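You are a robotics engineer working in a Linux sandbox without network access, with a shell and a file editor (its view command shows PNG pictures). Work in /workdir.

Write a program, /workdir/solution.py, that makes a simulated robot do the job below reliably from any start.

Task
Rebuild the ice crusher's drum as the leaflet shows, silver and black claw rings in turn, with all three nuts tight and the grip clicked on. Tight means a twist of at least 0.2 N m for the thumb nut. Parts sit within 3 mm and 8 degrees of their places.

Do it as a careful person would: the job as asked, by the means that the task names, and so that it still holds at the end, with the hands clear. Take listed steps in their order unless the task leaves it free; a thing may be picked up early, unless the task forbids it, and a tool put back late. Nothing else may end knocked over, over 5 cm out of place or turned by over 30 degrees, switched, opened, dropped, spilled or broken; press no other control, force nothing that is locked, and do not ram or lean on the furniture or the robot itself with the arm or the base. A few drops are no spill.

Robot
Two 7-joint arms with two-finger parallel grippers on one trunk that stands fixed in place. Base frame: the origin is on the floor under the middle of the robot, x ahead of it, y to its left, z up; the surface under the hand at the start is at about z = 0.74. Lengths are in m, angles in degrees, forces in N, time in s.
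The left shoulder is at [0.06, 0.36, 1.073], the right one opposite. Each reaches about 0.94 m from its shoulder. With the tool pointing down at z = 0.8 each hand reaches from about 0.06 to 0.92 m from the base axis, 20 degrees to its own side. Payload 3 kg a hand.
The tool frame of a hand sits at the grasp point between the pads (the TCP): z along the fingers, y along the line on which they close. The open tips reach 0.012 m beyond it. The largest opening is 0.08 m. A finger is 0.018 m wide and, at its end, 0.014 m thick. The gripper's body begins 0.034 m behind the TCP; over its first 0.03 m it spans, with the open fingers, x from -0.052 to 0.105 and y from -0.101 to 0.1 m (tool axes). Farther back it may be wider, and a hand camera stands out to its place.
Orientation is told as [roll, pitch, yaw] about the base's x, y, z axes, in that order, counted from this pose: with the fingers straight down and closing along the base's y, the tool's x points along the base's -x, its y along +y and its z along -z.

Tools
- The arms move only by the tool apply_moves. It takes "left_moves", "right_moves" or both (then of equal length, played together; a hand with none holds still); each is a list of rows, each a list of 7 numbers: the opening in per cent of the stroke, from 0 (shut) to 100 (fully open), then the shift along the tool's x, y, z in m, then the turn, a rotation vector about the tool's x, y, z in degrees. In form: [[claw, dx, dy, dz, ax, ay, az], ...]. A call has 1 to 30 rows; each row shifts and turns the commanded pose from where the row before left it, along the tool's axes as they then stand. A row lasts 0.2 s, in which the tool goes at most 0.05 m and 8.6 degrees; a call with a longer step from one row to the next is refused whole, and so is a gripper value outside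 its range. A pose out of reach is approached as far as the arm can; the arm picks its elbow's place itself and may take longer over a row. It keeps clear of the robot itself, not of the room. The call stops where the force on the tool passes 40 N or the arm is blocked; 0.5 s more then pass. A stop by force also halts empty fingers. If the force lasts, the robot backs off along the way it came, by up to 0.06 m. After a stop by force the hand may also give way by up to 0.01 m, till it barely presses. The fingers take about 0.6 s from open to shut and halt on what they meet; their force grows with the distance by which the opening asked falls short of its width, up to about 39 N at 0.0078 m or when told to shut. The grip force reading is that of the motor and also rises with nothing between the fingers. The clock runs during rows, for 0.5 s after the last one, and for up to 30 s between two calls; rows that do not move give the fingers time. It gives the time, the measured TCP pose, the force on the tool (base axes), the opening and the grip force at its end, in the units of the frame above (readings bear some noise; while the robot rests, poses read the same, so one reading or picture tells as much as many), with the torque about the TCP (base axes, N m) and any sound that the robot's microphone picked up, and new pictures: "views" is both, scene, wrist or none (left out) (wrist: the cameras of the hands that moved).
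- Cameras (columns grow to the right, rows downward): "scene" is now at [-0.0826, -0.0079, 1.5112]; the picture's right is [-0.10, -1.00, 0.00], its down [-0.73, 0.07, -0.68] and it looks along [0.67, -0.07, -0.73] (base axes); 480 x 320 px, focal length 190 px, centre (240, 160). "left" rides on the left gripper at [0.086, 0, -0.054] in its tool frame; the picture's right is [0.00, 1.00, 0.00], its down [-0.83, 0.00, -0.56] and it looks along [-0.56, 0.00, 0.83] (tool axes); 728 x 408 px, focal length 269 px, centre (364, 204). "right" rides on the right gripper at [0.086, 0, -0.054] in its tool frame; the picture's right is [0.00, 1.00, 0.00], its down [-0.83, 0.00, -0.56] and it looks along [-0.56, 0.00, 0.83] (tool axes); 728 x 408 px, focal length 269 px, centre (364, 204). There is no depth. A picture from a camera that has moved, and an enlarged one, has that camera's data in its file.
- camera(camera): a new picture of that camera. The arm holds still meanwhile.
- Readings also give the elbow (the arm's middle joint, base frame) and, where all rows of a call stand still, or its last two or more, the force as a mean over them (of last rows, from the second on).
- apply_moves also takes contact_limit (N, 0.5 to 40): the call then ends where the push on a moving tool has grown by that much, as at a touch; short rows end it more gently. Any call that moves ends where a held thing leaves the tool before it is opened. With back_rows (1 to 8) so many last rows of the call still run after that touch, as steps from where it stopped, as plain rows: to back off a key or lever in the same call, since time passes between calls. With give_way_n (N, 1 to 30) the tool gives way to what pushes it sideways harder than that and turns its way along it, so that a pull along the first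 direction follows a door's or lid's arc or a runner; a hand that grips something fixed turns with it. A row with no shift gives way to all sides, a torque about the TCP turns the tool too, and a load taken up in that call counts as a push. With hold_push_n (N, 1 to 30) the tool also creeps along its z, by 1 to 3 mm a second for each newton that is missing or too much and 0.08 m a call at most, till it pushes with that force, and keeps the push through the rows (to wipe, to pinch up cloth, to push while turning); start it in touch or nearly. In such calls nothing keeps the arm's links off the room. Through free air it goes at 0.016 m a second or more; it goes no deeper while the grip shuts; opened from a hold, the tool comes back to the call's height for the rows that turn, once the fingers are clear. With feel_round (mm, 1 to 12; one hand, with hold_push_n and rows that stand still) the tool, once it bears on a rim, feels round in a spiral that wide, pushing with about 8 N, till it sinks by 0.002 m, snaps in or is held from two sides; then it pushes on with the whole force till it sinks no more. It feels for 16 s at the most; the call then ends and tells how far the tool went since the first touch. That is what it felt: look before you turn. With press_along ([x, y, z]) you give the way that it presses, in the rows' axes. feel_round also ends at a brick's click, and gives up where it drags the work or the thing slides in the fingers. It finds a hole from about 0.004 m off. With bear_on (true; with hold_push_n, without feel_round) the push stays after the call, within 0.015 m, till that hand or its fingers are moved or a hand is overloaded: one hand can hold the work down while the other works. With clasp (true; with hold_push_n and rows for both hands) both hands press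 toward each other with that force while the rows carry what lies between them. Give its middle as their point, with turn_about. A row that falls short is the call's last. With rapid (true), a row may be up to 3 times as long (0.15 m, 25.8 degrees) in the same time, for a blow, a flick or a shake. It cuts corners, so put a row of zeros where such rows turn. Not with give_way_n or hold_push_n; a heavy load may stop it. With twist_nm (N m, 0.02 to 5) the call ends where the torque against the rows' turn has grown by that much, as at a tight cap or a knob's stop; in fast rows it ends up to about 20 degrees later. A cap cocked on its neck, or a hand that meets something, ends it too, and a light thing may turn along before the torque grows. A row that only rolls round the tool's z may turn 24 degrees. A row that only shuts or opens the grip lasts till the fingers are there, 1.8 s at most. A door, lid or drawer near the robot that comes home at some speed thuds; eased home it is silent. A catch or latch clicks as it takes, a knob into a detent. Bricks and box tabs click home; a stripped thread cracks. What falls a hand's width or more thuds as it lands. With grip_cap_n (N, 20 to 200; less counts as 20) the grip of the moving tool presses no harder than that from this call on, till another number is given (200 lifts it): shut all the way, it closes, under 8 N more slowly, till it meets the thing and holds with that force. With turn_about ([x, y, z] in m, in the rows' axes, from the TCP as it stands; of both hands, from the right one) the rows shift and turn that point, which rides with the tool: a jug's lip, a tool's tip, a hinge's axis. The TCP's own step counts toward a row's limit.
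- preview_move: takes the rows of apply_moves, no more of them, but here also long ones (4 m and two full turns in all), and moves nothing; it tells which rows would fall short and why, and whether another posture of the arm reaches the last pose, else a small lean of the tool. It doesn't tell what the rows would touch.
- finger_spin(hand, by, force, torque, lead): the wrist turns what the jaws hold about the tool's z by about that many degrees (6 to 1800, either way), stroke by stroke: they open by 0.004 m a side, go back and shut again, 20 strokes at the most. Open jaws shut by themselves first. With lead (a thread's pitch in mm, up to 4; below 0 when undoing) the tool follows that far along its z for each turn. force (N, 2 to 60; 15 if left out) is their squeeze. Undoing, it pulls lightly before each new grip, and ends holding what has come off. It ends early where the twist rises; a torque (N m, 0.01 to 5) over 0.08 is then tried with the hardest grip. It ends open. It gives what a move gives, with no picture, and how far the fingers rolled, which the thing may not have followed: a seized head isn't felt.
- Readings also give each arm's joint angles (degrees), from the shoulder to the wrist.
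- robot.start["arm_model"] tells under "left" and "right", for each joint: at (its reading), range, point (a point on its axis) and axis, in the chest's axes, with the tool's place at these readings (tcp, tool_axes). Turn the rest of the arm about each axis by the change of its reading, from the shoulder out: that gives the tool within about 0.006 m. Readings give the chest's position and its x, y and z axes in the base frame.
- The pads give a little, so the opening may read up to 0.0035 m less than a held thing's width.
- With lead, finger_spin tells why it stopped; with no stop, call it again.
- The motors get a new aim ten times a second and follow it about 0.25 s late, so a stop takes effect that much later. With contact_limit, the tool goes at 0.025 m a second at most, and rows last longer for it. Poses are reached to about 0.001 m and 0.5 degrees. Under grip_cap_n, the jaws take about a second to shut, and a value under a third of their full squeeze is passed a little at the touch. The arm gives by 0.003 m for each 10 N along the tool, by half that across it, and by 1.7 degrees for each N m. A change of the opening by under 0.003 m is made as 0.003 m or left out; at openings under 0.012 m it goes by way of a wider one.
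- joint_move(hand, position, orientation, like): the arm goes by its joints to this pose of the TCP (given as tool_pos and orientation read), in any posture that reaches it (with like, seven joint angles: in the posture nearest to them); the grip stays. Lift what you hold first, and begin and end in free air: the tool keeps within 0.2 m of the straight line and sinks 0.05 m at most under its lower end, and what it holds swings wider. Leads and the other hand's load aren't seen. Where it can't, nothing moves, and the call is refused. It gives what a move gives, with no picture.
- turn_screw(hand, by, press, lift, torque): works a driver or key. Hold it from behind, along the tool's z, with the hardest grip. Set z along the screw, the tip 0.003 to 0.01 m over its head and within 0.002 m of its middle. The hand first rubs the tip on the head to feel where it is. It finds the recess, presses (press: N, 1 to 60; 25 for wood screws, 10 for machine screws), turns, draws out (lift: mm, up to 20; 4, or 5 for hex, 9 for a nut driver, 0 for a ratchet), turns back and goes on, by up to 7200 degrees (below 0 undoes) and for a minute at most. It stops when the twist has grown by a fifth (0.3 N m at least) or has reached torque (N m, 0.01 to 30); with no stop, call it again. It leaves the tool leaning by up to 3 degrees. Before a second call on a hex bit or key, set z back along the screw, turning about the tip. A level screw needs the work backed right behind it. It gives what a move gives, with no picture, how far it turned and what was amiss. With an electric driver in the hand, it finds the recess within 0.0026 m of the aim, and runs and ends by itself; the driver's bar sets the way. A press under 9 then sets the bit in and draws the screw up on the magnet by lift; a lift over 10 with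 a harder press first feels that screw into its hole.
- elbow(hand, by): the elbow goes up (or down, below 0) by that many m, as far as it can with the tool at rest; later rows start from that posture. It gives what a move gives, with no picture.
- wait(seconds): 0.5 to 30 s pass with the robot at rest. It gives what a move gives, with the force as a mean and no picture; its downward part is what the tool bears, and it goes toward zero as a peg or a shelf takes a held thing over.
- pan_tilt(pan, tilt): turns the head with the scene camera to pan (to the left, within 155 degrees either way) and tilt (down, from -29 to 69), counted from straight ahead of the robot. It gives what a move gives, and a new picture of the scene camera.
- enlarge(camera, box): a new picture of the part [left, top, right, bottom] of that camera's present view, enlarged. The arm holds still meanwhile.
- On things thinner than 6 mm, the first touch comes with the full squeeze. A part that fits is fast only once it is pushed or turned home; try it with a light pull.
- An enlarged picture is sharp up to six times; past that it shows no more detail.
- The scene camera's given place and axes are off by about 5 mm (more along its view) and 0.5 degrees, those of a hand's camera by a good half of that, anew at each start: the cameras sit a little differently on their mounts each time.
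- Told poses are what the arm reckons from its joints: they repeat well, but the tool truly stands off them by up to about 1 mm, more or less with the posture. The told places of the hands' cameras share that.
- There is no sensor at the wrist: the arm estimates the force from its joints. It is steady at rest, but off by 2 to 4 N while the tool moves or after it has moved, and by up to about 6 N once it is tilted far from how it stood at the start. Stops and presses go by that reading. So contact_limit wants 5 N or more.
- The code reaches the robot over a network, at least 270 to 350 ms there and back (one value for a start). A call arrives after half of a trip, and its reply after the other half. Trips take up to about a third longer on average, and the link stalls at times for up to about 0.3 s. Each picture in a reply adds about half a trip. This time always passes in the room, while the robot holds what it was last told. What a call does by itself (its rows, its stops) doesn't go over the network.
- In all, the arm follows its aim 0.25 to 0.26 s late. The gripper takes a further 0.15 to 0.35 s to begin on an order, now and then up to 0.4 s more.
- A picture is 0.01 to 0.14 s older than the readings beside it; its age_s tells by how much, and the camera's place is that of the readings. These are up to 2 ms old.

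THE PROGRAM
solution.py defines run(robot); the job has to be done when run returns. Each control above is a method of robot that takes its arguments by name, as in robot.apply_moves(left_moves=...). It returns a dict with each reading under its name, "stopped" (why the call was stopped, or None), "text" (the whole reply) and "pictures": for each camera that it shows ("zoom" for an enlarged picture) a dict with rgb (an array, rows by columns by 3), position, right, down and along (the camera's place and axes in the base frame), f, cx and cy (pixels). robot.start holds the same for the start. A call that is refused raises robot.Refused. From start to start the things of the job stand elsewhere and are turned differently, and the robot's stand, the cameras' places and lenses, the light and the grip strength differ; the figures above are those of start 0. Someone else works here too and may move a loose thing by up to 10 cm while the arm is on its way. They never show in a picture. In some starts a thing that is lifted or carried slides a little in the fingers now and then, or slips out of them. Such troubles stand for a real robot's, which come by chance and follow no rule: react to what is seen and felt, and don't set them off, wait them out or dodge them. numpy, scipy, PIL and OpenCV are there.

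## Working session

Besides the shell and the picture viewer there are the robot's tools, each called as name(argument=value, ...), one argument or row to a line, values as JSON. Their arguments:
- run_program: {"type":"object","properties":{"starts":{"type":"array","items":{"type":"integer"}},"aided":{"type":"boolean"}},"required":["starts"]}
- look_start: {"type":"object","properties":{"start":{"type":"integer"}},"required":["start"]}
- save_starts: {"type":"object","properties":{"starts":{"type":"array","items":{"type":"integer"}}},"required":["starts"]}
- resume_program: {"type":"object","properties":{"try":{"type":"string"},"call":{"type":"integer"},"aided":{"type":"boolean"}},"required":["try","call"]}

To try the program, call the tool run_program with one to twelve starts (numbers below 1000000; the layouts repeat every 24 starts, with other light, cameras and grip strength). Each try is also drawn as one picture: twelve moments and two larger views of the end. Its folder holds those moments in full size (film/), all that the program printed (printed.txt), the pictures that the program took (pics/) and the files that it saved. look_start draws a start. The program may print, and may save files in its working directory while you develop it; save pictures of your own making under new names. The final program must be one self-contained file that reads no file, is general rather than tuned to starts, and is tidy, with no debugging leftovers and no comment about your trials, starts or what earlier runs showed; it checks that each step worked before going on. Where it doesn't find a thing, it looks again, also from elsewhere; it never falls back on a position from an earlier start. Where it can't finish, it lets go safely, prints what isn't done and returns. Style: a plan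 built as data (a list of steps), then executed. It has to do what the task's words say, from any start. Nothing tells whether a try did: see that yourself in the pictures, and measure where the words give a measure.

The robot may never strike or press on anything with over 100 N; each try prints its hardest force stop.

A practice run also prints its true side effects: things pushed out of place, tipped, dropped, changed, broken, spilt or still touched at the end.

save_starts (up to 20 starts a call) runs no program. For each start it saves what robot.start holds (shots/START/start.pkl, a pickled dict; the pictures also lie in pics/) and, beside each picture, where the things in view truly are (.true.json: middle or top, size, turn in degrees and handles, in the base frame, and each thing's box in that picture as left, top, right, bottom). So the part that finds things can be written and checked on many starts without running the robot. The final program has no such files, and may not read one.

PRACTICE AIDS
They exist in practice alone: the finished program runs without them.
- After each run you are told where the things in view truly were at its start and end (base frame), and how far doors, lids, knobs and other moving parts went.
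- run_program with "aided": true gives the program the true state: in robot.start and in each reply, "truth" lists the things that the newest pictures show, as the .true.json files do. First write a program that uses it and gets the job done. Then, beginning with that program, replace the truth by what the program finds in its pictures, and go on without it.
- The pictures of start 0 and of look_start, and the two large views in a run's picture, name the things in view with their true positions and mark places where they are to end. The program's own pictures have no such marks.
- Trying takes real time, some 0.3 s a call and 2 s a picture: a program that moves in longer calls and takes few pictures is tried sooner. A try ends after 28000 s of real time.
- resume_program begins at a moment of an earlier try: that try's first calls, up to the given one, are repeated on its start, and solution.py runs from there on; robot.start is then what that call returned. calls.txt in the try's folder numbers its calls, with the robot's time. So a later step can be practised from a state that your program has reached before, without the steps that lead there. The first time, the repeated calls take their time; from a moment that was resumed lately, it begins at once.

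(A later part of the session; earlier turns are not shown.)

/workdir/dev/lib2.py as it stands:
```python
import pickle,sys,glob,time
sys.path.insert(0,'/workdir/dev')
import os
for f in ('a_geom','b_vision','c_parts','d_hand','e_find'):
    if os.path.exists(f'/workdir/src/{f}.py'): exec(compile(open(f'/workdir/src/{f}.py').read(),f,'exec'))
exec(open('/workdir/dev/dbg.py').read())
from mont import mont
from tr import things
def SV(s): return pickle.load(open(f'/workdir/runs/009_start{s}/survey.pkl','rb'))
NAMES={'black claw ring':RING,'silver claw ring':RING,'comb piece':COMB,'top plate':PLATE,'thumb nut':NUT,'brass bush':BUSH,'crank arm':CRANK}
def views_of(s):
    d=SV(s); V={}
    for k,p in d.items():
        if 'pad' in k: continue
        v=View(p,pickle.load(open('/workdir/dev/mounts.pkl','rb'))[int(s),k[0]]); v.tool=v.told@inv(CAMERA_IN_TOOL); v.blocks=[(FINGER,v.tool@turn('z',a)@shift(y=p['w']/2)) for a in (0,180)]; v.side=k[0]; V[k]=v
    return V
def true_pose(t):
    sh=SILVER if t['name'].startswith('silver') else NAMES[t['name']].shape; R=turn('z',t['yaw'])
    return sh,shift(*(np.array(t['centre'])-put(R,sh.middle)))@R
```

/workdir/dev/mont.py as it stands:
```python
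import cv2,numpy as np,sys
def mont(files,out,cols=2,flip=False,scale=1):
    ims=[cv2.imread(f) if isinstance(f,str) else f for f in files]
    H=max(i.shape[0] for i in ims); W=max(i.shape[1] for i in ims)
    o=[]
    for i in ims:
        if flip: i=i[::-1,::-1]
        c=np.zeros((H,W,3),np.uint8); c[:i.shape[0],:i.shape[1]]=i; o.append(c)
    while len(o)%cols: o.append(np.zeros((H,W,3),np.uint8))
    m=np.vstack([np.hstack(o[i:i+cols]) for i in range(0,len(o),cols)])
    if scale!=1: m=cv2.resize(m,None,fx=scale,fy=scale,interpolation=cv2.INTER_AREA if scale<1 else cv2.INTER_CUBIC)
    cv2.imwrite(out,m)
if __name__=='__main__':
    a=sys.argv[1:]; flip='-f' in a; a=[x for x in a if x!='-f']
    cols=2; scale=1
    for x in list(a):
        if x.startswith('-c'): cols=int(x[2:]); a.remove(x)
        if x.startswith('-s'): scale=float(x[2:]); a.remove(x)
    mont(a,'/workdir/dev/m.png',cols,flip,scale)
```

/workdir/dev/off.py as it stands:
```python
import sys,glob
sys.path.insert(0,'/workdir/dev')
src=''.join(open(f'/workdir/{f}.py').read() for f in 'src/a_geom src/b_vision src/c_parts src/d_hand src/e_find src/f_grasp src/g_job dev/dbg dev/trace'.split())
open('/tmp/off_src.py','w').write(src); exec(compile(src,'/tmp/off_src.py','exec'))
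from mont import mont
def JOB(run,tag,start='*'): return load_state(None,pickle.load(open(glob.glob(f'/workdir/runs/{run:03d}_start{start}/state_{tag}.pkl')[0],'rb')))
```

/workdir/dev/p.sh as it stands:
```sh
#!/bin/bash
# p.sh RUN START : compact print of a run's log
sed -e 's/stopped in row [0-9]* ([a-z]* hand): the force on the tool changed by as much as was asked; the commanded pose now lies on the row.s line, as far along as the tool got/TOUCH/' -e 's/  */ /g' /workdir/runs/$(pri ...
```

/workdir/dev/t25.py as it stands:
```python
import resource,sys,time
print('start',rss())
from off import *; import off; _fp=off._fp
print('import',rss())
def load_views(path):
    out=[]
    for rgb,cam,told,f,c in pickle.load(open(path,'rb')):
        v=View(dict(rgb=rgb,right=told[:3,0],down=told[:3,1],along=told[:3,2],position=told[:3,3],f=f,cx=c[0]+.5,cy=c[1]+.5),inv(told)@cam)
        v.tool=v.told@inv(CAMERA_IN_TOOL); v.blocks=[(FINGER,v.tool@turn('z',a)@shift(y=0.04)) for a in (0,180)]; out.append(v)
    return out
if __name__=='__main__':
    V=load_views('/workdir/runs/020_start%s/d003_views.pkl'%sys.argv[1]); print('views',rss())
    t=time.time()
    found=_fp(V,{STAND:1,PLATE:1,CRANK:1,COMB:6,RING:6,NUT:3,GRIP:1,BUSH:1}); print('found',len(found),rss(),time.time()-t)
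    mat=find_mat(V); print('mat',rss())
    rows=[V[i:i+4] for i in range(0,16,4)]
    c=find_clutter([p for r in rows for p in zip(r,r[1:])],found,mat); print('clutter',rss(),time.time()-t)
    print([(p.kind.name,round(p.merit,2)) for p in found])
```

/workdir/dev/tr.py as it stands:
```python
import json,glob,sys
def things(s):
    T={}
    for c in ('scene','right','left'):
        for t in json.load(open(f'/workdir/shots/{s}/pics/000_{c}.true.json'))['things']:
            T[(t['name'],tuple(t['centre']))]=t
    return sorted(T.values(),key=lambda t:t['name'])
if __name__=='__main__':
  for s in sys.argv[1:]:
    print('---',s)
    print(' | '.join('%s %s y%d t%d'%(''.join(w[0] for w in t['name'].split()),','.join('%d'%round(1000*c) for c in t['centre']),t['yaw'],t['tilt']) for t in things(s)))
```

run_program(
  starts=[0,2,5,7],
  aided=true,
)

```text
start 0: the program ran to its end; ended at 156 s after 81 calls; force stops 0; side effects: none; picture: runs/023_start0/film.png
truly, at the start (base frame, m): silver claw ring middle [0.562, 0.31, 0.757], turned 13.0 degrees; comb piece middle [0.531, -0.25, 0.759], turned -66.0 degrees; black claw ring middle [0.668, 0.155, 0.759], turned -73.0 degrees; comb piece middle [0.54, -0.383, 0.759], turned 97.0 degrees; silver claw ring middle [0.815, 0.288, 0.759], turned -88.0 degrees; comb piece middle [0.668, -0.259, 0.759], turned -92.0 degrees; black claw ring middle [0.529, 0.167, 0.759], turned 13.0 degrees; comb piece middle [0.672, -0.332, 0.759], turned 99.0 degrees; silver claw ring middle [0.77, 0.155, 0.759], turned -22.0 degrees; comb piece middle [0.772, -0.259, 0.759], turned -86.0 degrees; black claw ring middle [0.693, 0.297, 0.759], turned 17.0 degrees; comb piece middle [0.77, -0.358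, 0.759], turned -120.0 degrees; top plate middle [0.763, -0.179, 0.757], turned -90.0 degrees; brass bush middle [0.474, -0.076, 0.751], turned -75.0 degrees; crank arm middle [0.574, 0.0, 0.767], turned 149.0 degrees; thumb nut middle [0.602, -0.149, 0.758], turned 123.0 degrees
truly, at the end (base frame, m): silver claw ring middle [0.562, 0.31, 0.757], turned 13.0 degrees; comb piece middle [0.531, -0.25, 0.759], turned -66.0 degrees; black claw ring middle [0.668, 0.155, 0.759], turned -73.0 degrees; comb piece middle [0.54, -0.383, 0.759], turned 97.0 degrees; silver claw ring middle [0.815, 0.288, 0.759], turned -88.0 degrees; comb piece middle [0.668, -0.259, 0.759], turned -92.0 degrees; black claw ring middle [0.529, 0.167, 0.759], turned 13.0 degrees; comb piece middle [0.672, -0.332, 0.759], turned 99.0 degrees; silver claw ring middle [0.77, 0.155, 0.759], turned -22.0 degrees; comb piece middle [0.772, -0.259, 0.759], turned -86.0 degrees; black claw ring middle [0.693, 0.297, 0.759], turned 17.0 degrees; comb piece middle [0.77, -0.358, 0.759], turned -120.0 degrees; top plate middle [0.763, -0.179, 0.757], turned -90.0 degrees; brass bush middle [0.474, -0.076, 0.751], turned -75.0 degrees; crank arm middle [0.574, 0.0, 0.767], turned 149.0 degrees; thumb nut middle [0.602, -0.149, 0.758], turned 123.0 degrees
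mount left [ 0.76 -0.51  2.76  0.07  0.03 -0.23] 0.70
mount right [ 3.77  0.94  4.69 -0.09 -0.11 -0.14] 0.85
survey 55s [707.56 -36.3  766.12  -0.13  -0.15 -89.99] nut:44 comb:36 comb:35 nut:29 comb:27 ringS:26 comb:20 top :19 nut:19 bush:16 ringS:13 ring:12 ring:10 comb:8 cran:7 comb:6 ringS:4 ring:0 grip:0
left 135 0.68 [707.37 -36.94 765.86  -0.05  -0.02 -89.59] [707.49 -36.89 903.36] [ 24.   50.1  14.8  60.3 -12.2  71.   95.1]
left 90 0.80 [708.02 -36.35 765.65   0.31  -0.05 -89.68] [707.27 -36.24 903.15] [ 20.4  50.9  20.9  60.5 -17.1  71.3  51.9]
left 45 0.75 [708.08 -36.12 765.52   0.27  -0.13 -89.9 ] [707.43 -35.82 903.02] [ 20.4  50.8  21.   60.6 -17.1  71.2   7. ]
left 0 0.75 [708.06 -35.82 766.14   0.13  -0.02 -89.55] [707.76 -35.77 903.64] [ 22.6  50.6  17.3  59.9 -14.   71.5 -39.3]
left -45 0.71 [708.74 -36.12 764.85   0.27   0.18 -90.02] [708.08 -36.56 902.34] [ 18.9  51.7  23.8  59.9 -19.7  72.  -82.1]
left -90 0.68 [708.38 -36.92 765.45   0.06  -0.15 -89.58] [708.24 -36.56 902.95] [  20.9   51.1   20.4   59.8  -16.8   71.8 -128.2]
left -135 0.65 [708.2  -37.06 765.54   0.07  -0.22 -89.61] [708.04 -36.53 903.04] [  25.6   49.7   12.    60.5   -9.5   70.5 -176.1]
right 135 0.83 [708.03 -35.53 766.12   0.09   0.16 -90.04] [707.82 -35.92 903.62] [20.2 36.1  6.4 83.3 -4.2 60.8 92.2]
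right 90 0.70 [707.88 -35.82 765.53  -0.01   0.14 -90.1 ] [707.91 -36.17 903.03] [14.9 36.7 13.4 83.  -9.2 61.3 49.9]
right 45 0.70 [707.44 -36.46 765.79  -0.06  -0.   -89.97] [707.57 -36.46 903.29] [  9.6  37.7  20.4  82.9 -14.2  61.9   7.4]
right 0 0.75 [707.3  -36.86 765.71  -0.12  -0.05 -90.  ] [707.6  -36.75 903.21] [ 10.5  37.5  19.1  82.8 -13.1  62.  -38. ]
right -45 0.74 [708.09 -37.38 765.56   0.05  -0.18 -90.05] [707.98 -36.95 903.06] [ 13.1  37.1  15.8  82.7 -10.9  61.8 -84. ]
right -90 0.64 [708.39 -37.16 765.67   0.07  -0.14 -90.04] [708.21 -36.82 903.17] [   7.1   38.2   23.7   83.   -16.3   62.  -126.3]
right -135 0.68 [708.75 -36.8  766.03   0.16   0.05 -90.01] [708.35 -36.91 903.53] [   9.4   37.8   20.6   82.7  -14.    62.1 -172.4]

start 2: the program ran to its end; ended at 156 s after 80 calls; force stops 0; side effects: none; picture: runs/023_start2/film.png
truly, at the start (base frame, m): silver claw ring middle [0.548, 0.38, 0.759], turned 154.0 degrees; comb piece middle [0.52, -0.175, 0.76], turned 120.0 degrees; black claw ring middle [0.668, 0.255, 0.759], turned -73.0 degrees; comb piece middle [0.582, -0.073, 0.759], turned -94.0 degrees; silver claw ring middle [0.793, 0.393, 0.759], turned -120.0 degrees; comb piece middle [0.651, -0.148, 0.759], turned 9.0 degrees; black claw ring middle [0.549, 0.272, 0.759], turned -83.0 degrees; comb piece middle [0.681, -0.227, 0.759], turned 81.0 degrees; silver claw ring middle [0.77, 0.255, 0.759], turned -22.0 degrees; comb piece middle [0.772, -0.159, 0.759], turned -86.0 degrees; black claw ring middle [0.668, 0.355, 0.759], turned -5.0 degrees; comb piece middle [0.774, -0.231, 0.759], turned -93.0 degrees; top plate middle [0.763, -0.079, 0.757], turned -90.0 degrees; brass bush middle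 [0.596, -0.239, 0.763], turned -158.0 degrees; crank arm middle [0.504, 0.172, 0.765], turned 18.0 degrees; thumb nut middle [0.452, -0.012, 0.746], turned -102.0 degrees
truly, at the end (base frame, m): silver claw ring middle [0.548, 0.38, 0.759], turned 154.0 degrees; comb piece middle [0.52, -0.175, 0.76], turned 120.0 degrees; black claw ring middle [0.668, 0.255, 0.759], turned -73.0 degrees; comb piece middle [0.582, -0.073, 0.759], turned -94.0 degrees; silver claw ring middle [0.793, 0.393, 0.759], turned -120.0 degrees; comb piece middle [0.651, -0.148, 0.759], turned 9.0 degrees; black claw ring middle [0.549, 0.272, 0.759], turned -83.0 degrees; comb piece middle [0.681, -0.227, 0.759], turned 81.0 degrees; silver claw ring middle [0.77, 0.255, 0.759], turned -22.0 degrees; comb piece middle [0.772, -0.159, 0.759], turned -86.0 degrees; black claw ring middle [0.668, 0.355, 0.759], turned -5.0 degrees; comb piece middle [0.774, -0.231, 0.759], turned -93.0 degrees; top plate middle [0.763, -0.079, 0.757], turned -90.0 degrees; brass bush middle [0.596, -0.239, 0.763], turned -158.0 degrees; crank arm middle [0.504, 0.172, 0.765], turned 18.0 degrees; thumb nut middle [0.452, -0.012, 0.746], turned -102.0 degrees
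mount left [-2.45  1.65  5.79  0.06  0.02 -0.25] 0.84
mount right [-1.46  1.4   3.15 -0.01  0.07 -0.08] 0.78
survey 55s [708.61  64.56 764.47   0.12   0.04 -90.15] nut:35 comb:35 bush:34 ringS:31 ring:30 comb:29 ringS:29 ring:29 ringS:28 top :28 cran:24 comb:23 ring:20 nut:20 comb:20 comb:12 nut:7 comb:6 grip:5
left 135 0.73 [708.08  63.85 764.61   0.03  -0.11 -89.83] [708.01  64.11 902.11] [ 14.5  37.9  15.1  81.6 -10.3  61.7  95.4]
left 90 0.71 [708.08  64.2  764.76   0.11  -0.08 -89.91] [707.81  64.39 902.26] [  8.1  39.5  23.7  81.  -16.5  62.9  53.5]
left 45 0.81 [708.81  64.42 764.57   0.29  -0.03 -90.07] [708.12  64.49 902.06] [  9.6  39.2  21.8  80.9 -15.2  62.8   8.1]
left 0 0.83 [708.43  64.57 764.88   0.2    0.08 -89.96] [707.94  64.38 902.38] [ 11.4  38.7  19.4  81.2 -13.7  62.5 -37.7]
left -45 0.78 [709.    64.45 764.08   0.51   0.25 -89.99] [707.78  63.84 901.57] [ 13.2  38.2  16.8  81.6 -11.7  61.7 -83.6]
left -90 0.73 [708.82  64.07 764.07   0.37  -0.08 -89.9 ] [707.94  64.25 901.57] [   7.5   39.6   24.5   81.3  -17.3   62.8 -125.9]
left -135 0.70 [708.4   63.81 764.01   0.28  -0.24 -89.94] [707.72  64.38 901.51] [  10.2   38.9   20.9   81.4  -14.7   62.3 -172.1]
right 135 0.79 [707.12  63.68 766.36   0.15  -0.1  -90.3 ] [706.76  63.91 903.86] [29.8 47.3  3.5 64.3 -3.1 68.5 91.2]
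right 90 0.80 [707.59  62.99 765.4    0.33  -0.13 -90.25] [706.8   63.3  902.89] [25.5 47.8 10.4 63.9 -8.2 69.  48.7]
right 45 0.71 [707.04  62.38 766.08   0.12  -0.16 -90.14] [706.75  62.77 903.58] [ 21.4  48.4  17.1  64.  -13.8  69.4   5.9]
right 0 0.73 [707.54  62.61 765.57   0.15  -0.   -90.22] [707.18  62.61 903.07] [ 17.5  49.7  23.7  63.6 -19.1  70.3 -36.9]
right -45 0.73 [708.33  62.52 764.79   0.46  -0.24 -90.14] [707.23  63.1  902.28] [ 18.5  49.3  22.1  63.8 -18.   69.8 -82.3]
right -90 0.69 [708.02  63.07 765.19   0.24  -0.07 -90.22] [707.43  63.24 902.69] [  21.3   48.5   17.3   63.9  -13.6   69.4 -129.4]
right -135 0.70 [708.15  63.13 764.32   0.51   0.1  -90.13] [706.93  62.9  901.81] [  17.    49.7   24.5   63.9  -19.7   70.  -171.5]

start 5: the program ran to its end; ended at 159 s after 81 calls; force stops 0; side effects: none; picture: runs/023_start5/film.png
truly, at the start (base frame, m): silver claw ring middle [0.508, 0.395, 0.756], turned -160.0 degrees; comb piece middle [0.562, -0.159, 0.759], turned -87.0 degrees; black claw ring middle [0.668, 0.255, 0.759], turned -73.0 degrees; comb piece middle [0.53, -0.233, 0.759], turned 56.0 degrees; silver claw ring middle [0.77, 0.355, 0.759], turned -56.0 degrees; comb piece middle [0.677, -0.247, 0.759], turned -92.0 degrees; black claw ring middle [0.578, 0.237, 0.759], turned 178.0 degrees; comb piece middle [0.49, -0.059, 0.747], turned 12.0 degrees; silver claw ring middle [0.77, 0.255, 0.759], turned -22.0 degrees; comb piece middle [0.772, -0.159, 0.759], turned -86.0 degrees; black claw ring middle [0.668, 0.355, 0.759], turned -5.0 degrees; comb piece middle [0.774, -0.231, 0.759], turned -93.0 degrees; top plate middle [0.763, -0.079, 0.757], turned -90.0 degrees; brass bush middle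 [0.488, -0.15, 0.751], turned 49.0 degrees; crank arm middle [0.523, 0.153, 0.767], turned -166.0 degrees; thumb nut middle [0.526, 0.061, 0.758], turned 18.0 degrees
truly, at the end (base frame, m): silver claw ring middle [0.508, 0.395, 0.756], turned -160.0 degrees; comb piece middle [0.562, -0.159, 0.759], turned -87.0 degrees; black claw ring middle [0.668, 0.255, 0.759], turned -73.0 degrees; comb piece middle [0.53, -0.233, 0.759], turned 56.0 degrees; silver claw ring middle [0.77, 0.355, 0.759], turned -56.0 degrees; comb piece middle [0.677, -0.247, 0.759], turned -92.0 degrees; black claw ring middle [0.578, 0.237, 0.759], turned 178.0 degrees; comb piece middle [0.49, -0.059, 0.747], turned 12.0 degrees; silver claw ring middle [0.77, 0.255, 0.759], turned -22.0 degrees; comb piece middle [0.772, -0.159, 0.759], turned -86.0 degrees; black claw ring middle [0.668, 0.355, 0.759], turned -5.0 degrees; comb piece middle [0.774, -0.231, 0.759], turned -93.0 degrees; top plate middle [0.763, -0.079, 0.757], turned -90.0 degrees; brass bush middle [0.488, -0.15, 0.751], turned 49.0 degrees; crank arm middle [0.523, 0.153, 0.767], turned -166.0 degrees; thumb nut middle [0.526, 0.061, 0.758], turned 18.0 degrees
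mount left [-0.07 -0.36  0.66 -0.09 -0.07 -0.25] 0.65
mount right [-4.2  -2.75 -0.04 -0.23  0.07 -0.02] 0.81
survey 57s [708.32  66.64 766.7    0.16   0.14 -89.79] bush:39 comb:34 top :31 comb:25 comb:25 ringS:24 ringS:22 comb:21 comb:21 cran:21 ring:20 ringS:17 ring:17 nut:16 ring:16 nut:12 comb:8 nut:2 grip:-4
left 135 0.65 [708.38  64.81 765.45   0.08  -0.51 -90.07] [708.2   66.04 902.94] [ 12.6  38.   17.5  81.7 -12.1  62.1  96.6]
left 90 0.77 [708.95  65.99 764.87   0.25  -0.11 -89.92] [708.34  66.24 902.36] [ 13.5  37.8  16.3  81.7 -11.1  61.9  50.9]
left 45 0.75 [708.76  65.42 765.03   0.27  -0.23 -90.08] [708.1   65.99 902.53] [  8.3  38.9  23.3  81.6 -16.2  62.6   8.4]
left 0 0.78 [708.29  65.57 765.31   0.15  -0.13 -89.99] [707.94  65.87 902.8 ] [  9.4  38.7  21.9  81.4 -15.2  62.7 -36.8]
left -45 0.67 [708.4   67.03 766.7   -0.09   0.36 -89.97] [708.62  66.18 904.2 ] [ 11.4  38.2  19.2  81.6 -13.4  62.3 -82.7]
left -90 0.70 [708.2   65.62 764.6    0.13  -0.03 -89.81] [707.88  65.68 902.1 ] [  16.4   37.4   12.5   81.5   -8.5   62.2 -130.2]
left -135 0.68 [708.17  65.86 764.19   0.17  -0.13 -89.8 ] [707.76  66.16 901.69] [  10.3   38.4   20.6   81.6  -14.4   62.4 -172.3]
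right 135 0.82 [708.37  67.63 766.34  -0.04   0.09 -89.97] [708.46  67.41 903.84] [27.9 47.8  6.7 63.1 -5.1 69.5 92.1]
right 90 0.83 [708.77  66.76 765.54   0.23  -0.01 -90.05] [708.23  66.78 903.04] [ 23.9  48.4  13.3  62.9 -10.5  69.9  49.3]
right 45 0.75 [708.18  66.08 765.81  -0.02  -0.12 -89.94] [708.22  66.36 903.31] [ 20.2  49.3  19.7  62.7 -15.8  70.6   6.8]
right 0 0.82 [708.54  65.89 765.91   0.01  -0.05 -89.97] [708.53  66.02 903.41] [ 21.5  48.6  17.3  63.2 -13.5  69.8 -39.3]
right -45 0.77 [709.49  65.52 765.53   0.29  -0.2  -90.  ] [708.81  66.   903.02] [ 17.5  49.8  24.1  63.  -19.2  70.7 -82. ]
right -90 0.74 [709.57  66.18 765.54   0.09  -0.05 -89.96] [709.36  66.3  903.04] [  20.3   49.1   19.3   62.8  -15.3   70.5 -128.4]
right -135 0.71 [709.93  66.6  765.19   0.3    0.05 -89.91] [709.21  66.48 902.69] [  22.3   48.6   16.1   63.   -13.    70.  -174.2]

start 7: the program ran to its end; ended at 141 s after 77 calls; force stops 0; side effects: none; picture: runs/023_start7/film.png
truly, at the start (base frame, m): silver claw ring middle [0.599, 0.218, 0.759], turned 158.0 degrees; comb piece middle [0.568, -0.103, 0.759], turned -62.0 degrees; black claw ring middle [0.718, 0.105, 0.759], turned -73.0 degrees; comb piece middle [0.53, -0.38, 0.747], turned 96.0 degrees; silver claw ring middle [0.873, 0.222, 0.758], turned 163.0 degrees; comb piece middle [0.512, -0.279, 0.747], turned 8.0 degrees; black claw ring middle [0.625, 0.081, 0.759], turned 99.0 degrees; comb piece middle [0.643, -0.391, 0.759], turned 62.0 degrees; silver claw ring middle [0.82, 0.105, 0.759], turned -22.0 degrees; comb piece middle [0.822, -0.309, 0.759], turned -86.0 degrees; black claw ring middle [0.718, 0.205, 0.759], turned -5.0 degrees; comb piece middle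 [0.759, -0.414, 0.759], turned 85.0 degrees; top plate middle [0.813, -0.229, 0.757], turned -90.0 degrees; brass bush middle [0.65, -0.174, 0.763], turned 10.0 degrees; crank arm middle [0.639, -0.013, 0.767], turned -29.0 degrees; thumb nut middle [0.69, -0.294, 0.758], turned -71.0 degrees
truly, at the end (base frame, m): silver claw ring middle [0.599, 0.218, 0.759], turned 158.0 degrees; comb piece middle [0.568, -0.103, 0.759], turned -62.0 degrees; black claw ring middle [0.718, 0.105, 0.759], turned -73.0 degrees; comb piece middle [0.53, -0.38, 0.747], turned 96.0 degrees; silver claw ring middle [0.873, 0.222, 0.758], turned 163.0 degrees; comb piece middle [0.512, -0.279, 0.747], turned 8.0 degrees; black claw ring middle [0.625, 0.081, 0.759], turned 99.0 degrees; comb piece middle [0.643, -0.391, 0.759], turned 62.0 degrees; silver claw ring middle [0.82, 0.105, 0.759], turned -22.0 degrees; comb piece middle [0.822, -0.309, 0.759], turned -86.0 degrees; black claw ring middle [0.718, 0.205, 0.759], turned -5.0 degrees; comb piece middle [0.759, -0.414, 0.759], turned 85.0 degrees; top plate middle [0.813, -0.229, 0.757], turned -90.0 degrees; brass bush middle [0.65, -0.174, 0.763], turned 10.0 degrees; crank arm middle [0.639, -0.013, 0.767], turned -29.0 degrees; thumb nut middle [0.69, -0.294, 0.758], turned -71.0 degrees
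 [734.6 -73.5 961.5  -0.4  -0.2  44.1] goal [ 759.28 -104.76  957.27    0.      0.    -33.61] [32.1 65.4  2.1 31.1 -2.1 83.1 77.3] left hand out of reach, approached as far as the arm can: row 1 (row 1: the arm is stretched; short by 0.004 m and 5.0 degrees)
the left hand was stopped on its way: it fell short
   ! short l 97s [734.6 -75.3 960.4  -0.4  -0.2  28.8] goal [ 759.28 -104.76  957.27    0.      0.    -78.61] [32.  67.7  2.8 27.1 -2.6 84.7 62.1] left hand out of reach, approached as far as the arm can: row 2 (row 2: the arm is stretched; short by 0.005 m and 8.0 degrees)
the left hand was stopped on its way: it fell short
   ! short l 99s [734.1 -76.8 958.9  -0.4  -0.3   9.4] goal [ 759.28 -104.76  957.27    0.      0.   -123.61] [32.2 68.9  2.7 25.1 -2.4 85.5 42.7] left hand out of reach, approached as far as the arm can: row 2 (row 2: the arm is stretched; short by 0.004 m and 8.0 degrees)
the left hand was stopped on its way: it fell short
   ! short l 102s [733.5 -77.2 958.6  -0.4  -0.4 -10.2] goal [ 759.28 -104.76  957.27    0.      0.   -168.61] [32.3 66.2  2.  30.  -1.6 83.2 23.1] left hand out of reach, approached as far as the arm can: row 2 (row 2: the arm is stretched; short by 0.004 m and 8.0 degrees)
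the left hand was stopped on its way: it fell short
   ! short l 104s [733.2 -78.9 957.9   0.1  -0.6 -33.3] goal [ 759.28 -104.76  957.27    0.      0.    146.39] [32.4 67.4  2.7 28.  -2.5 84.   0.3] left hand out of reach, approached as far as the arm can: row 2 (row 2: the arm is stretched; short by 0.003 m and 4.0 degrees)
the left hand was stopped on its way: it fell short
right 135 0.85 [759.19 -84.6  764.92  -0.06   0.17 -89.9 ] [759.32 -85.01 902.42] [18.  42.4  3.1 72.7 -2.4 65.1 91.1]
right 90 0.72 [759.18 -84.9  764.25  -0.07   0.03 -89.95] [759.36 -84.96 901.75] [13.  42.6 10.1 72.8 -7.7 65.2 48.5]
right 45 0.72 [759.14 -85.28 764.17  -0.05  -0.09 -89.9 ] [759.27 -85.06 901.67] [  8.4  43.5  17.   72.5 -12.9  65.7   6.2]
right 0 0.78 [759.33 -85.51 764.26  -0.09  -0.14 -89.88] [759.54 -85.18 901.75] [  3.8  44.6  23.9  72.4 -18.2  66.4 -36.4]
right -45 0.78 [759.74 -85.49 764.36   0.15  -0.15 -89.89] [759.37 -85.13 901.86] [  2.2  45.3  26.4  72.  -19.9  67.2 -80.4]
right -90 0.76 [760.05 -85.39 764.29   0.14  -0.1  -89.94] [759.73 -85.14 901.79] [   2.3   45.4   26.3   71.9  -20.    67.2 -125.4]
right -135 0.73 [760.12 -84.66 764.53   0.12   0.14 -89.92] [759.83 -84.99 902.03] [   1.6   45.5   27.4   72.2  -21.    67.  -169.8]
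```

```bash
cd /workdir && for s in 0 2 3 8; do echo == $s; dev/p.sh 20 $s 130 | grep -A5 -E "(nut|bush): (right|left)" | grep -E "nut|bush|insp|inhand|TOUCH|on post"; done | cut -c1-110; ls runs/020_start0/*.jpg | sed -n 58,72p
```

```text
== 0
891s bush: right at [477.06 -77.91 755.5 ] spin 164 [ 4.18 14.27] in part [ 2.38 0.64 -2.68] lean 165 open 35 
 inspect 0.95 [474.79 -78.38 752.72 179.99 -0.08 -2.9 ] 
 inhand 0.89 [-0.16 0.08 -0.89 -0.83 -0.09 1.34] w 27.3
 inhand 0.93 [-0.11 -0.03 0.03 0.06 -0.1 -0.28] w 27.3
 inhand 0.92 [ 0.13 -0.58 -0.87 -0.63 -0.59 -1.28] w 45.0
 inhand 0.93 [-0.25 0.08 -0.17 -0.27 0.06 -0.06] w 27.3
989s first rod nut: right at [ 453.5 -272.74 753.3 ] spin 61 [0.17 0.04] in part [ 0. 0. 14.] lean 0 open 39 c
 inspect 0.75 [ 453. -273.76 739.75 -0.42 0.17 -0.43] 
 inhand 0.86 [ 1.57 1.69 0.14 0.34 0. -0.1 ] w 25.4
 ! r 1014s [736.7 -85.3 884.4] F [ 1.8 -0.6 1. ] w 25.4 TOUCH
1205s second rod nut: right at [ 601.51 -149.99 767. ] spin 68 [-0.06 0.18] in part [ 0. 0. 14.] lean 0 open 3
 inspect 0.73 [ 601.26 -151.52 751.41 -0.66 0.21 -11.04] 
 inhand 0.78 [ 1.2 2.23 0.55 0.43 -0.41 -1.54] w 26.0
 ! r 1232s [676.4 -85.5 883.5] F [2.3 0.6 0.8] w 26.0 TOUCH
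1586s thumb nut: right at [ 456.74 -121.2 754.27] spin 70 [0.02 0.11] in part [ 0. 0. 14.] lean 0 open 39 crow
 inspect 0.70 [ 456.11 -122.4 739.9 -0.4 0.46 7.19] 
 inhand 0.82 [ 1.14 1.58 0.73 0.27 -0.19 1.25] w 26.0
 ! r 1608s [706.9 -39.4 916.9] F [1.6 0.7 0.4] w 26.0 TOUCH
== 2
704s bush: right at [ 595.46 -241.23 772.63] spin 75 [ 0.31 -0.3 ] in part [ 0. 0. 11.5] lean 0 open 40 crowd 
 inspect 0.90 [ 595.16 -241.22 760.35 -0.13 -0.11 -1.33] 
 inhand 0.92 [0.05 2.02 1.21 0.28 0.06 0.09] w 26.9
 ! r 727s [707.3 60.9 887.3] F [ 0.9 3.6 -1.7] w 26.6 TOUCH
748s first rod nut: right at [ 480.3 -104.63 752.19] spin 72 [0.13 0.08] in part [ 0. 0. 14.] lean 0 open 39 c
 inspect 0.70 [ 478.71 -105.36 739.45 -0.59 -0.08 -2.46] 
 inhand 0.77 [ 0.85 2.28 0.95 0.24 -0.03 0.7 ] w 25.6
 ! r 771s [737.4 14. 879.3] F [ 5.1 1.1 -1.5] w 25.6 TOUCH
 on post at 101.3
956s second rod nut: right at [452.55 -13.37 752.54] spin 73 [-0.17 0.16] in part [ 0. 0. 14.] lean 0 open 39 
 inspect 0.66 [451.55 -14.16 739.24 -0.56 -0.15 -0.92] 
 inhand 0.78 [1.13 1.77 1.07 0.17 0.18 1.4 ] w 25.9
 ! r 978s [675.9 12.7 884. ] F [ 0.5 0.5 -0.6] w 25.9 TOUCH
== 3
815s bush: right at [ 529.34 -156.63 770.56] spin 1 [-0.01 -0.08] in part [ 0. 0. 11.5] lean 0 open 40 crowd 0
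 inspect 0.83 [ 529.1 -157.1 761.05 0.2 -0.04 0.7 ] 
 inhand 0.92 [-1.17 -0.79 0.2 0.08 0.28 0.35] w 27.1
 ! r 838s [709.9 16.2 877.8] F [-1.8 2.5 -0.9] w 27.1 TOUCH
 on post at 101.0
856s first rod nut: right at [548.5 -97.76 765.59] spin 59 [0.18 0.12] in part [ 0. 0. 14.] lean 0 open 39 cro
 inspect 0.70 [549.55 -98.5 751.03 -0.58 0.19 -17.45] 
 inhand 0.80 [-0.38 -0.06 1.25 -0. -0.2 1.41] w 25.5
 ! r 879s [739.8 -33. 883.1] F [-2.3 1.7 -1.8] w 25.5 TOUCH
1071s second rod nut: right at [462.02 -94.21 753.06] spin 74 [0.28 0.06] in part [ 0. 0. 14.] lean 0 open 39 
 inspect 0.72 [462.35 -95.35 739.26 -0.61 0.31 -0.96] 
 inhand 0.81 [0.57 0.26 0.76 0.13 0.26 1.85] w 25.5
 ! r 1093s [679.8 -34.6 883.3] F [-0.4 0.8 -1. ] w 25.5 TOUCH
1816s thumb nut: right at [ 460.05 -148.4 752.88] spin 72 [0.04 0.12] in part [ 0. 0. 14.] lean 0 open 39 crow
 inspect 0.73 [ 460.7 -149.39 739.01 -0.45 0.07 13.6 ] 
 inhand 0.76 [-0.08 0.09 0.88 -0.06 0.16 -0.18] w 26.2
 ! r 1836s [710.6 13.5 916. ] F [-1.1 0.4 -1.4] w 26.2 TOUCH
== 8
535s bush: right at [ 618.35 -136.96 776.54] spin 42 [-0.21 -0.23] in part [ 0. 0. 16.] lean 0 open 35 crowd 0
 inspect 0.91 [ 618.41 -136.73 760.68 0.04 -0.15 -1.44] 
bush: the fingers did not get hold of the part
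survey 609s [707.26 -83.41 765.52 0. 0. -90.01] bush:32 nut:29 cran:21 nut:19 nut:14 grip:7
609s bush: right at [ 548.8 -159.99 772.96] spin 43 [-0.24 0.24] in part [ 0. 0. 11.5] lean 0 open 40 crowd 0.
 inspect 0.86 [ 549. -160.09 760.61 0.05 -0.06 -0.73] 
 inhand 0.89 [-0.25 -0.55 0.69 -0.15 -0. -0.29] w 27.0
 on post at 100.6
678s first rod nut: right at [466.99 -79.39 755.78] spin 93 [-0.05 -0.01] in part [ 0. 0. 14.] lean 0 open 39 
 inspect 0.75 [467.34 -78.81 739.33 -0.76 -0.07 -3.81] 
 inhand 0.75 [-0.07 -1.02 0.72 0.32 0.05 1.65] w 26.0
 ! r 700s [ 738.4 -131.1 879.2] F [-0.1 0.4 1.4] w 26.0 TOUCH
 on post at 101.2
1068s second rod nut: right at [ 553.11 -365.71 765.47] spin 36 [-0.21 0.15] in part [ 0. 0. 14.] lean 0 open 
 inspect 0.66 [ 553.27 -365.6 751.37 -0.11 0.67 22.36] 
 inhand 0.80 [-0.58 -0.17 0.69 -0.14 0.09 0.27] w 25.5
 ! r 1090s [ 677.9 -131.9 879.6] F [0.5 1.4 1.2] w 25.5 TOUCH
 on post at 102.0
1309s thumb nut: right at [ 477.77 -148.46 755.81] spin -7 [-0.12 -0.08] in part [ 0. 0. 14.] lean 0 open 34 c
 inspect 0.84 [ 477.98 -147.53 739.39 0.16 0.39 6.25] 
 inhand 0.83 [ 0.63 -0.29 0.9 -0.05 -0.06 -1.58] w 25.5
 ! r 1333s [707.3 -85.3 913.2] F [-1.1 -0.5 -1.1] w 25.5 TOUCH
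 on post at 134.1
runs/020_start0/d063_check.jpg
runs/020_start0/d064_inspect.jpg
runs/020_start0/d065_inhand.jpg
runs/020_start0/d066_base.jpg
runs/020_start0/d067_check.jpg
runs/020_start0/d068_inspect.jpg
runs/020_start0/d069_inhand.jpg
runs/020_start0/d070_base.jpg
runs/020_start0/d071_check.jpg
runs/020_start0/d072_inspect.jpg
runs/020_start0/d073_inhand.jpg
runs/020_start0/d074_base.jpg
runs/020_start0/d075_check.jpg
runs/020_start0/d076_inspect.jpg
runs/020_start0/d077_inhand.jpg
```

```bash
cd /workdir && ls runs/020_start3/*base.jpg | tail -8; python3 dev/mont.py -c2 runs/020_start0/d070_base.jpg runs/020_start0/d074_base.jpg $(ls runs/020_start3/*base.jpg | sed -n '17,18p')
```

```text
runs/020_start3/d115_base.jpg
runs/020_start3/d116_base.jpg
runs/020_start3/d120_base.jpg
runs/020_start3/d121_base.jpg
runs/020_start3/d125_base.jpg
runs/020_start3/d126_base.jpg
runs/020_start3/d130_base.jpg
runs/020_start3/d131_base.jpg
```

View /workdir/dev/m.png

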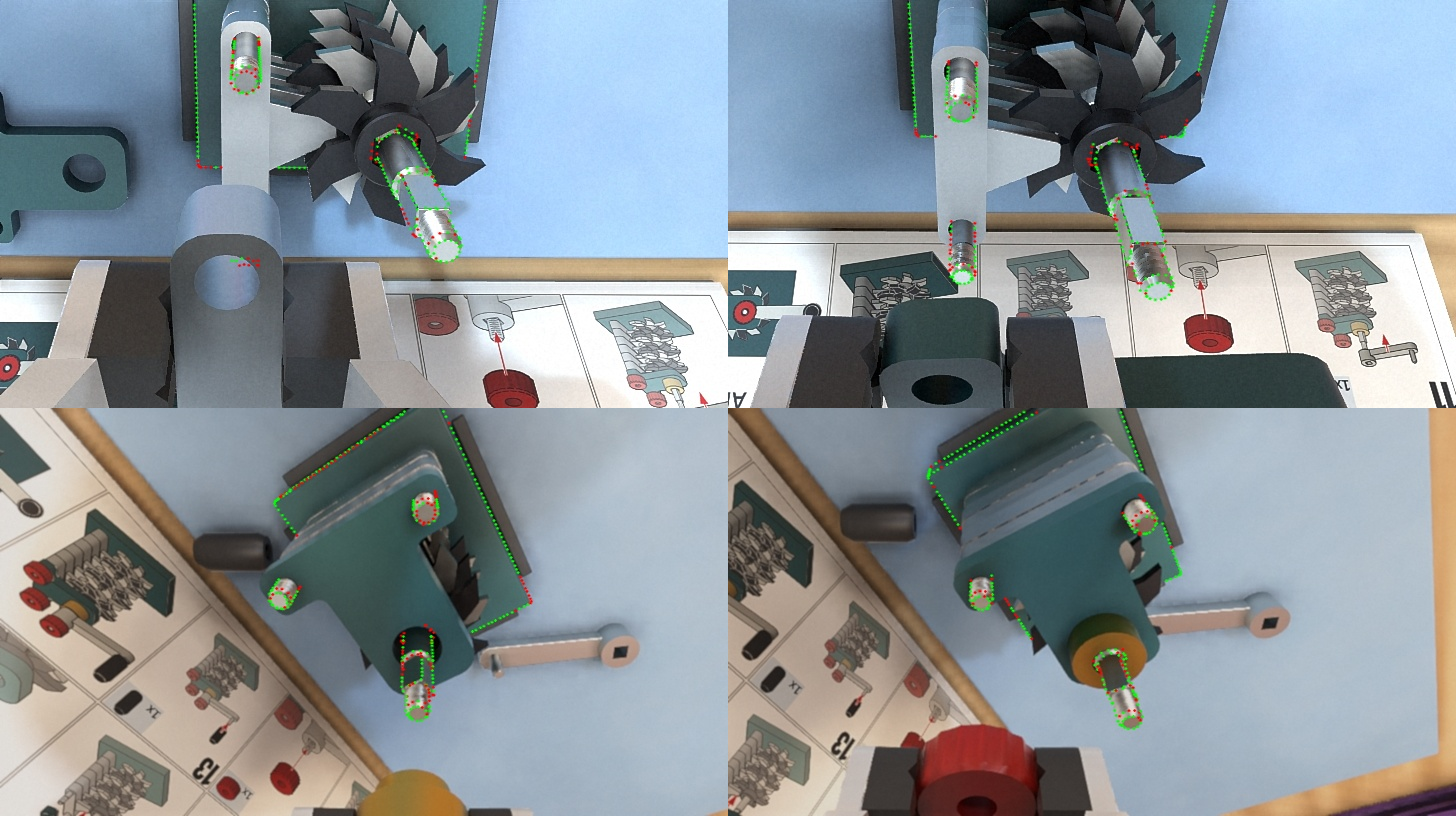

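```bash
cd /workdir && dev/p.sh 20 5 170 | sed -n '/comb 6/,$p' | grep -v -E "^ (base|check)" | head -24; echo; dev/p.sh 20 2 170 | sed -n '/s crank/,$p' | grep -v -E "^ (base|check)" | head -14; echo; dev/p.sh 20 3 170 | sed -n '/s crank/,$p' | grep -v -E "^ (base|check)" | head -14; echo;  dev/p.sh 20 8 170 | sed -n '/s grip/,$p' | grep -v -E "^ (base|check)" | head -14
```

```text
602s comb 6: right at [501.71 -55.22 752.26] spin -168 [0.11 0.13] in part [ 0. 0. 12.] lean 0 open 80 crowd 9.5
 inspect 0.90 [502.63 -55.18 740.16 0.05 -0. 11.55] 
 ! r 613s [503.1 -54.6 764.5] F [0. 0.9 1.2] w 80.0 TOUCH
 ! r 614s [503. -54.8 764.6] F [-0.7 1.4 1.2] w 80.0 TOUCH
comb 6: the fingers did not get hold of the part
survey 683s [709.22 66.17 765.36 0. 0. -89.62] top :40 bush:31 nut:23 cran:17 grip:10 comb:3 nut:1 nut:-19
683s comb 6: right at [499.69 -55.86 753.98] spin -168 [ 3.2 -14.58] in part [-1.81 0. 13.76] lean 15 open 80 crowd 7.5
 inspect 0.91 [502.54 -55.27 740.24 -0.06 -0.14 11.64] 
 ! r 727s [498.8 -55.4 762.2] F [0.1 0.8 1.8] w 80.0 TOUCH
 ! r 728s [498.7 -55.3 762.2] F [-2. 0.2 2.9] w 80.0 TOUCH
comb 6: the fingers did not get hold of the part
survey 798s [709.29 66.2 765.19 0. 0. -89.62] bush:43 top :35 nut:14 comb:13 cran:12 nut:9 grip:5 nut:3
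798s comb 6: right at [501.85 -55.3 751.95] spin -168 [ 0.24 -0.13] in part [ 0. 0. 12.] lean 0 open 80 crowd 9.2
 inspect 0.76 [502.82 -55.09 740.17 0.15 0.14 11.46] 
 ! r 843s [503.5 -54.1 764.6] F [-2.1 1.5 -0.2] w 80.0 TOUCH
 ! r 844s [503.2 -54.4 764.5] F [-2.1 1. 1.5] w 80.0 TOUCH
comb 6: the fingers did not get hold of the part
survey 920s [709.12 65.98 765.36 0. 0. -89.66] top :37 nut:37 bush:27 cran:27 comb:14 grip:12 nut:4 nut:-14
920s comb 6: right at [501.86 -55.33 751.88] spin -168 [0.02 0.04] in part [ 0. 0. 12.] lean 0 open 80 crowd 10.3
 inspect 0.74 [502.93 -54.92 739.91 0.19 0.1 11.48] 
 ! r 963s [503.3 -55.1 764.6] F [0.7 1. 0.4] w 80.0 TOUCH
 ! r 964s [503.3 -55.1 764.5] F [-0.8 1.2 1.9] w 80.0 TOUCH
comb 6: the fingers did not get hold of the part
survey 1040s [708.93 65.95 765.65 0. 0. -89.61] top :39 bush:24 nut:20 cran:16 nut:8 grip:7 comb:5 nut:-18

1202s crank: left at [726.97 170.28 767.26] spin 176 [-26.77 -26.31] in part [-4.59 4.59 32.75] lean 60 open 29 crowd 15.2
 inspect 0.64 [ 757.28 160.02 761.76 90.07 23.92 -101.49] 
 ! l 1217s [721.1 172.1 776.2] F [-1.3 -1.5 -0.2] w 28.5 TOUCH
 ! l 1218s [720.9 172.1 776.2] F [-1.2 -2. 0. ] w 28.5 TOUCH
crank: the fingers did not get hold of the part
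survey 1284s [707.59 64.12 766. 0. 0. -89.9 ] cran:18 grip:9 nut:-1
1318s crank: left at [726.52 169.54 767.23] spin 174 [-22.59 -26.52] in part [ 0. 6.5 32.75] lean 60 open 29 crowd 20.4
 inspect 0.64 [ 757.49 160.45 761.82 90.13 -16.42 -101.5 ] 
 ! l 1334s [722.3 171.3 774.4] F [-0.4 -2.4 0.5] w 28.5 stopped in row 5 (left hand): the force on the tool passed its limit at 40 N (the readings are from after the stop
 ! l 1336s [722.6 171.5 774.4] F [-0.5 -2.6 0.8] w 28.5 TOUCH
crank: the fingers did not get hold of the part
survey 1396s [708.18 63.79 765.02 0. 0. -90. ] cran:25 nut:5 grip:3
1430s crank: left at [727.2 170.78 765.26] spin 174 [-28.6 -25.13] in part [-4.59 4.59 32.75] lean 60 open 29 crowd 20.1
 inspect 0.63 [ 757.42 160.38 761.69 90.12 20.94 -101.43] 

1780s crank: left at [621.95 128.73 765.29] spin 158 [ 0.48 -0.16] in part [ 0. 0. 14.] lean 0 open 36 crowd 0.0
 inspect 0.86 [622.84 127.7 752.22 -0.07 0.48 157.48] 
 inhand 0.78 [ 1.44 0.24 0.21 1.06 -0.55 -0.64] w 22.8
 on post at 108.8
1816s thumb nut: right at [ 460.05 -148.4 752.88] spin 72 [0.04 0.12] in part [ 0. 0. 14.] lean 0 open 39 crowd 0.0
 inspect 0.73 [ 460.7 -149.39 739.01 -0.45 0.07 13.6 ] 
 inhand 0.76 [-0.08 0.09 0.88 -0.06 0.16 -0.18] w 26.2
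 ! r 1836s [710.6 13.5 916. ] F [-1.1 0.4 -1.4] w 26.2 TOUCH
 push 10 {} [710.6 13.5 916. ] -> [711. 14. 916.1] [-4.1 -1.1 9.5] 
 ! r 1840s [711.2 14.4 915.2] F [-1.9 0.6 -0.5] w 26.2 TOUCH
 push 8 {'twist_nm': 0.4} [711.2 14.4 915.2] -> [711.1 14.3 915.1] [-0.3 1.5 6.8] 
 ! r 1846s [711.1 14.2 915.1] F [-0.3 1.3 -1.5] w 26.2 TOUCH
 ! r 1853s [708.9 15.4 910.1] F [-1.7 1.9 0.2] w 26.2 the right tool went since the first touch: [-0.0013, 0.0011, -0.0048] stopped in row 8 (right hand): it sank and bea
 push 10 {'feel_round': 2} [711.1 14.2 915.1] -> [708.9 15.4 910.1] [-1.7 1.9 0.2] the right tool went since the first touch: [-0.0013, 0.0011, -0.0048] stopped in row 8 
```

```bash
cd /workdir/dev && cat > t26.py <<'E'
# survey all known layouts offline -> states
import sys
from t25 import *
import lib2
for s in map(int,sys.argv[1:]):
    g=glob.glob(f'/workdir/runs/02[03]_start{s}/d003_views.pkl')
    print(s,g, list(lib2.SV(s).keys()) if not g else '')
E
python3 t26.py 0 1 2 3 4 5 6 7 8 9 10 11; ls ../runs/01[0-7]_start4/*views.pkl
```

```text
start (11.19921875, 11.38671875)
import (133.56640625, 133.3515625)
0 ['/workdir/runs/023_start0/d003_views.pkl', '/workdir/runs/020_start0/d003_views.pkl'] 
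1 ['/workdir/runs/020_start1/d003_views.pkl'] 
2 ['/workdir/runs/023_start2/d003_views.pkl', '/workdir/runs/020_start2/d003_views.pkl'] 
3 ['/workdir/runs/020_start3/d003_views.pkl'] 
4 [] ['lpad0', 'lpad1', 'lw0', 'lw1', 'lz0', 'lw2', 'lz1', 'lw3', 'rpad0', 'rpad1', 'rw0', 'rw1', 'rz0', 'rw2', 'rz1', 'rw3']
5 ['/workdir/runs/020_start5/d003_views.pkl', '/workdir/runs/023_start5/d003_views.pkl'] 
6 ['/workdir/runs/020_start6/d003_views.pkl'] 
7 ['/workdir/runs/023_start7/d003_views.pkl', '/workdir/runs/020_start7/d003_views.pkl'] 
8 ['/workdir/runs/020_start8/d003_views.pkl'] 
9 [] ['lpad0', 'lpad1', 'lw0', 'lw1', 'lz0', 'lw2', 'lz1', 'lw3', 'rpad0', 'rpad1', 'rw0', 'rw1', 'rz0', 'rw2', 'rz1', 'rw3']
10 [] ['lpad0', 'lpad1', 'lw0', 'lw1', 'lz0', 'lw2', 'lz1', 'lw3', 'rpad0', 'rpad1', 'rw0', 'rw1', 'rz0', 'rw2', 'rz1', 'rw3']
11 [] ['lpad0', 'lpad1', 'lw0', 'lw1', 'lz0', 'lw2', 'lz1', 'lw3', 'rpad0', 'rpad1', 'rw0', 'rw1', 'rz0', 'rw2', 'rz1', 'rw3']
../runs/010_start4/d003_views.pkl
../runs/017_start4/d031_views.pkl
../runs/017_start4/d036_views.pkl
../runs/017_start4/d041_views.pkl
../runs/017_start4/d046_views.pkl
../runs/017_start4/d051_views.pkl
```

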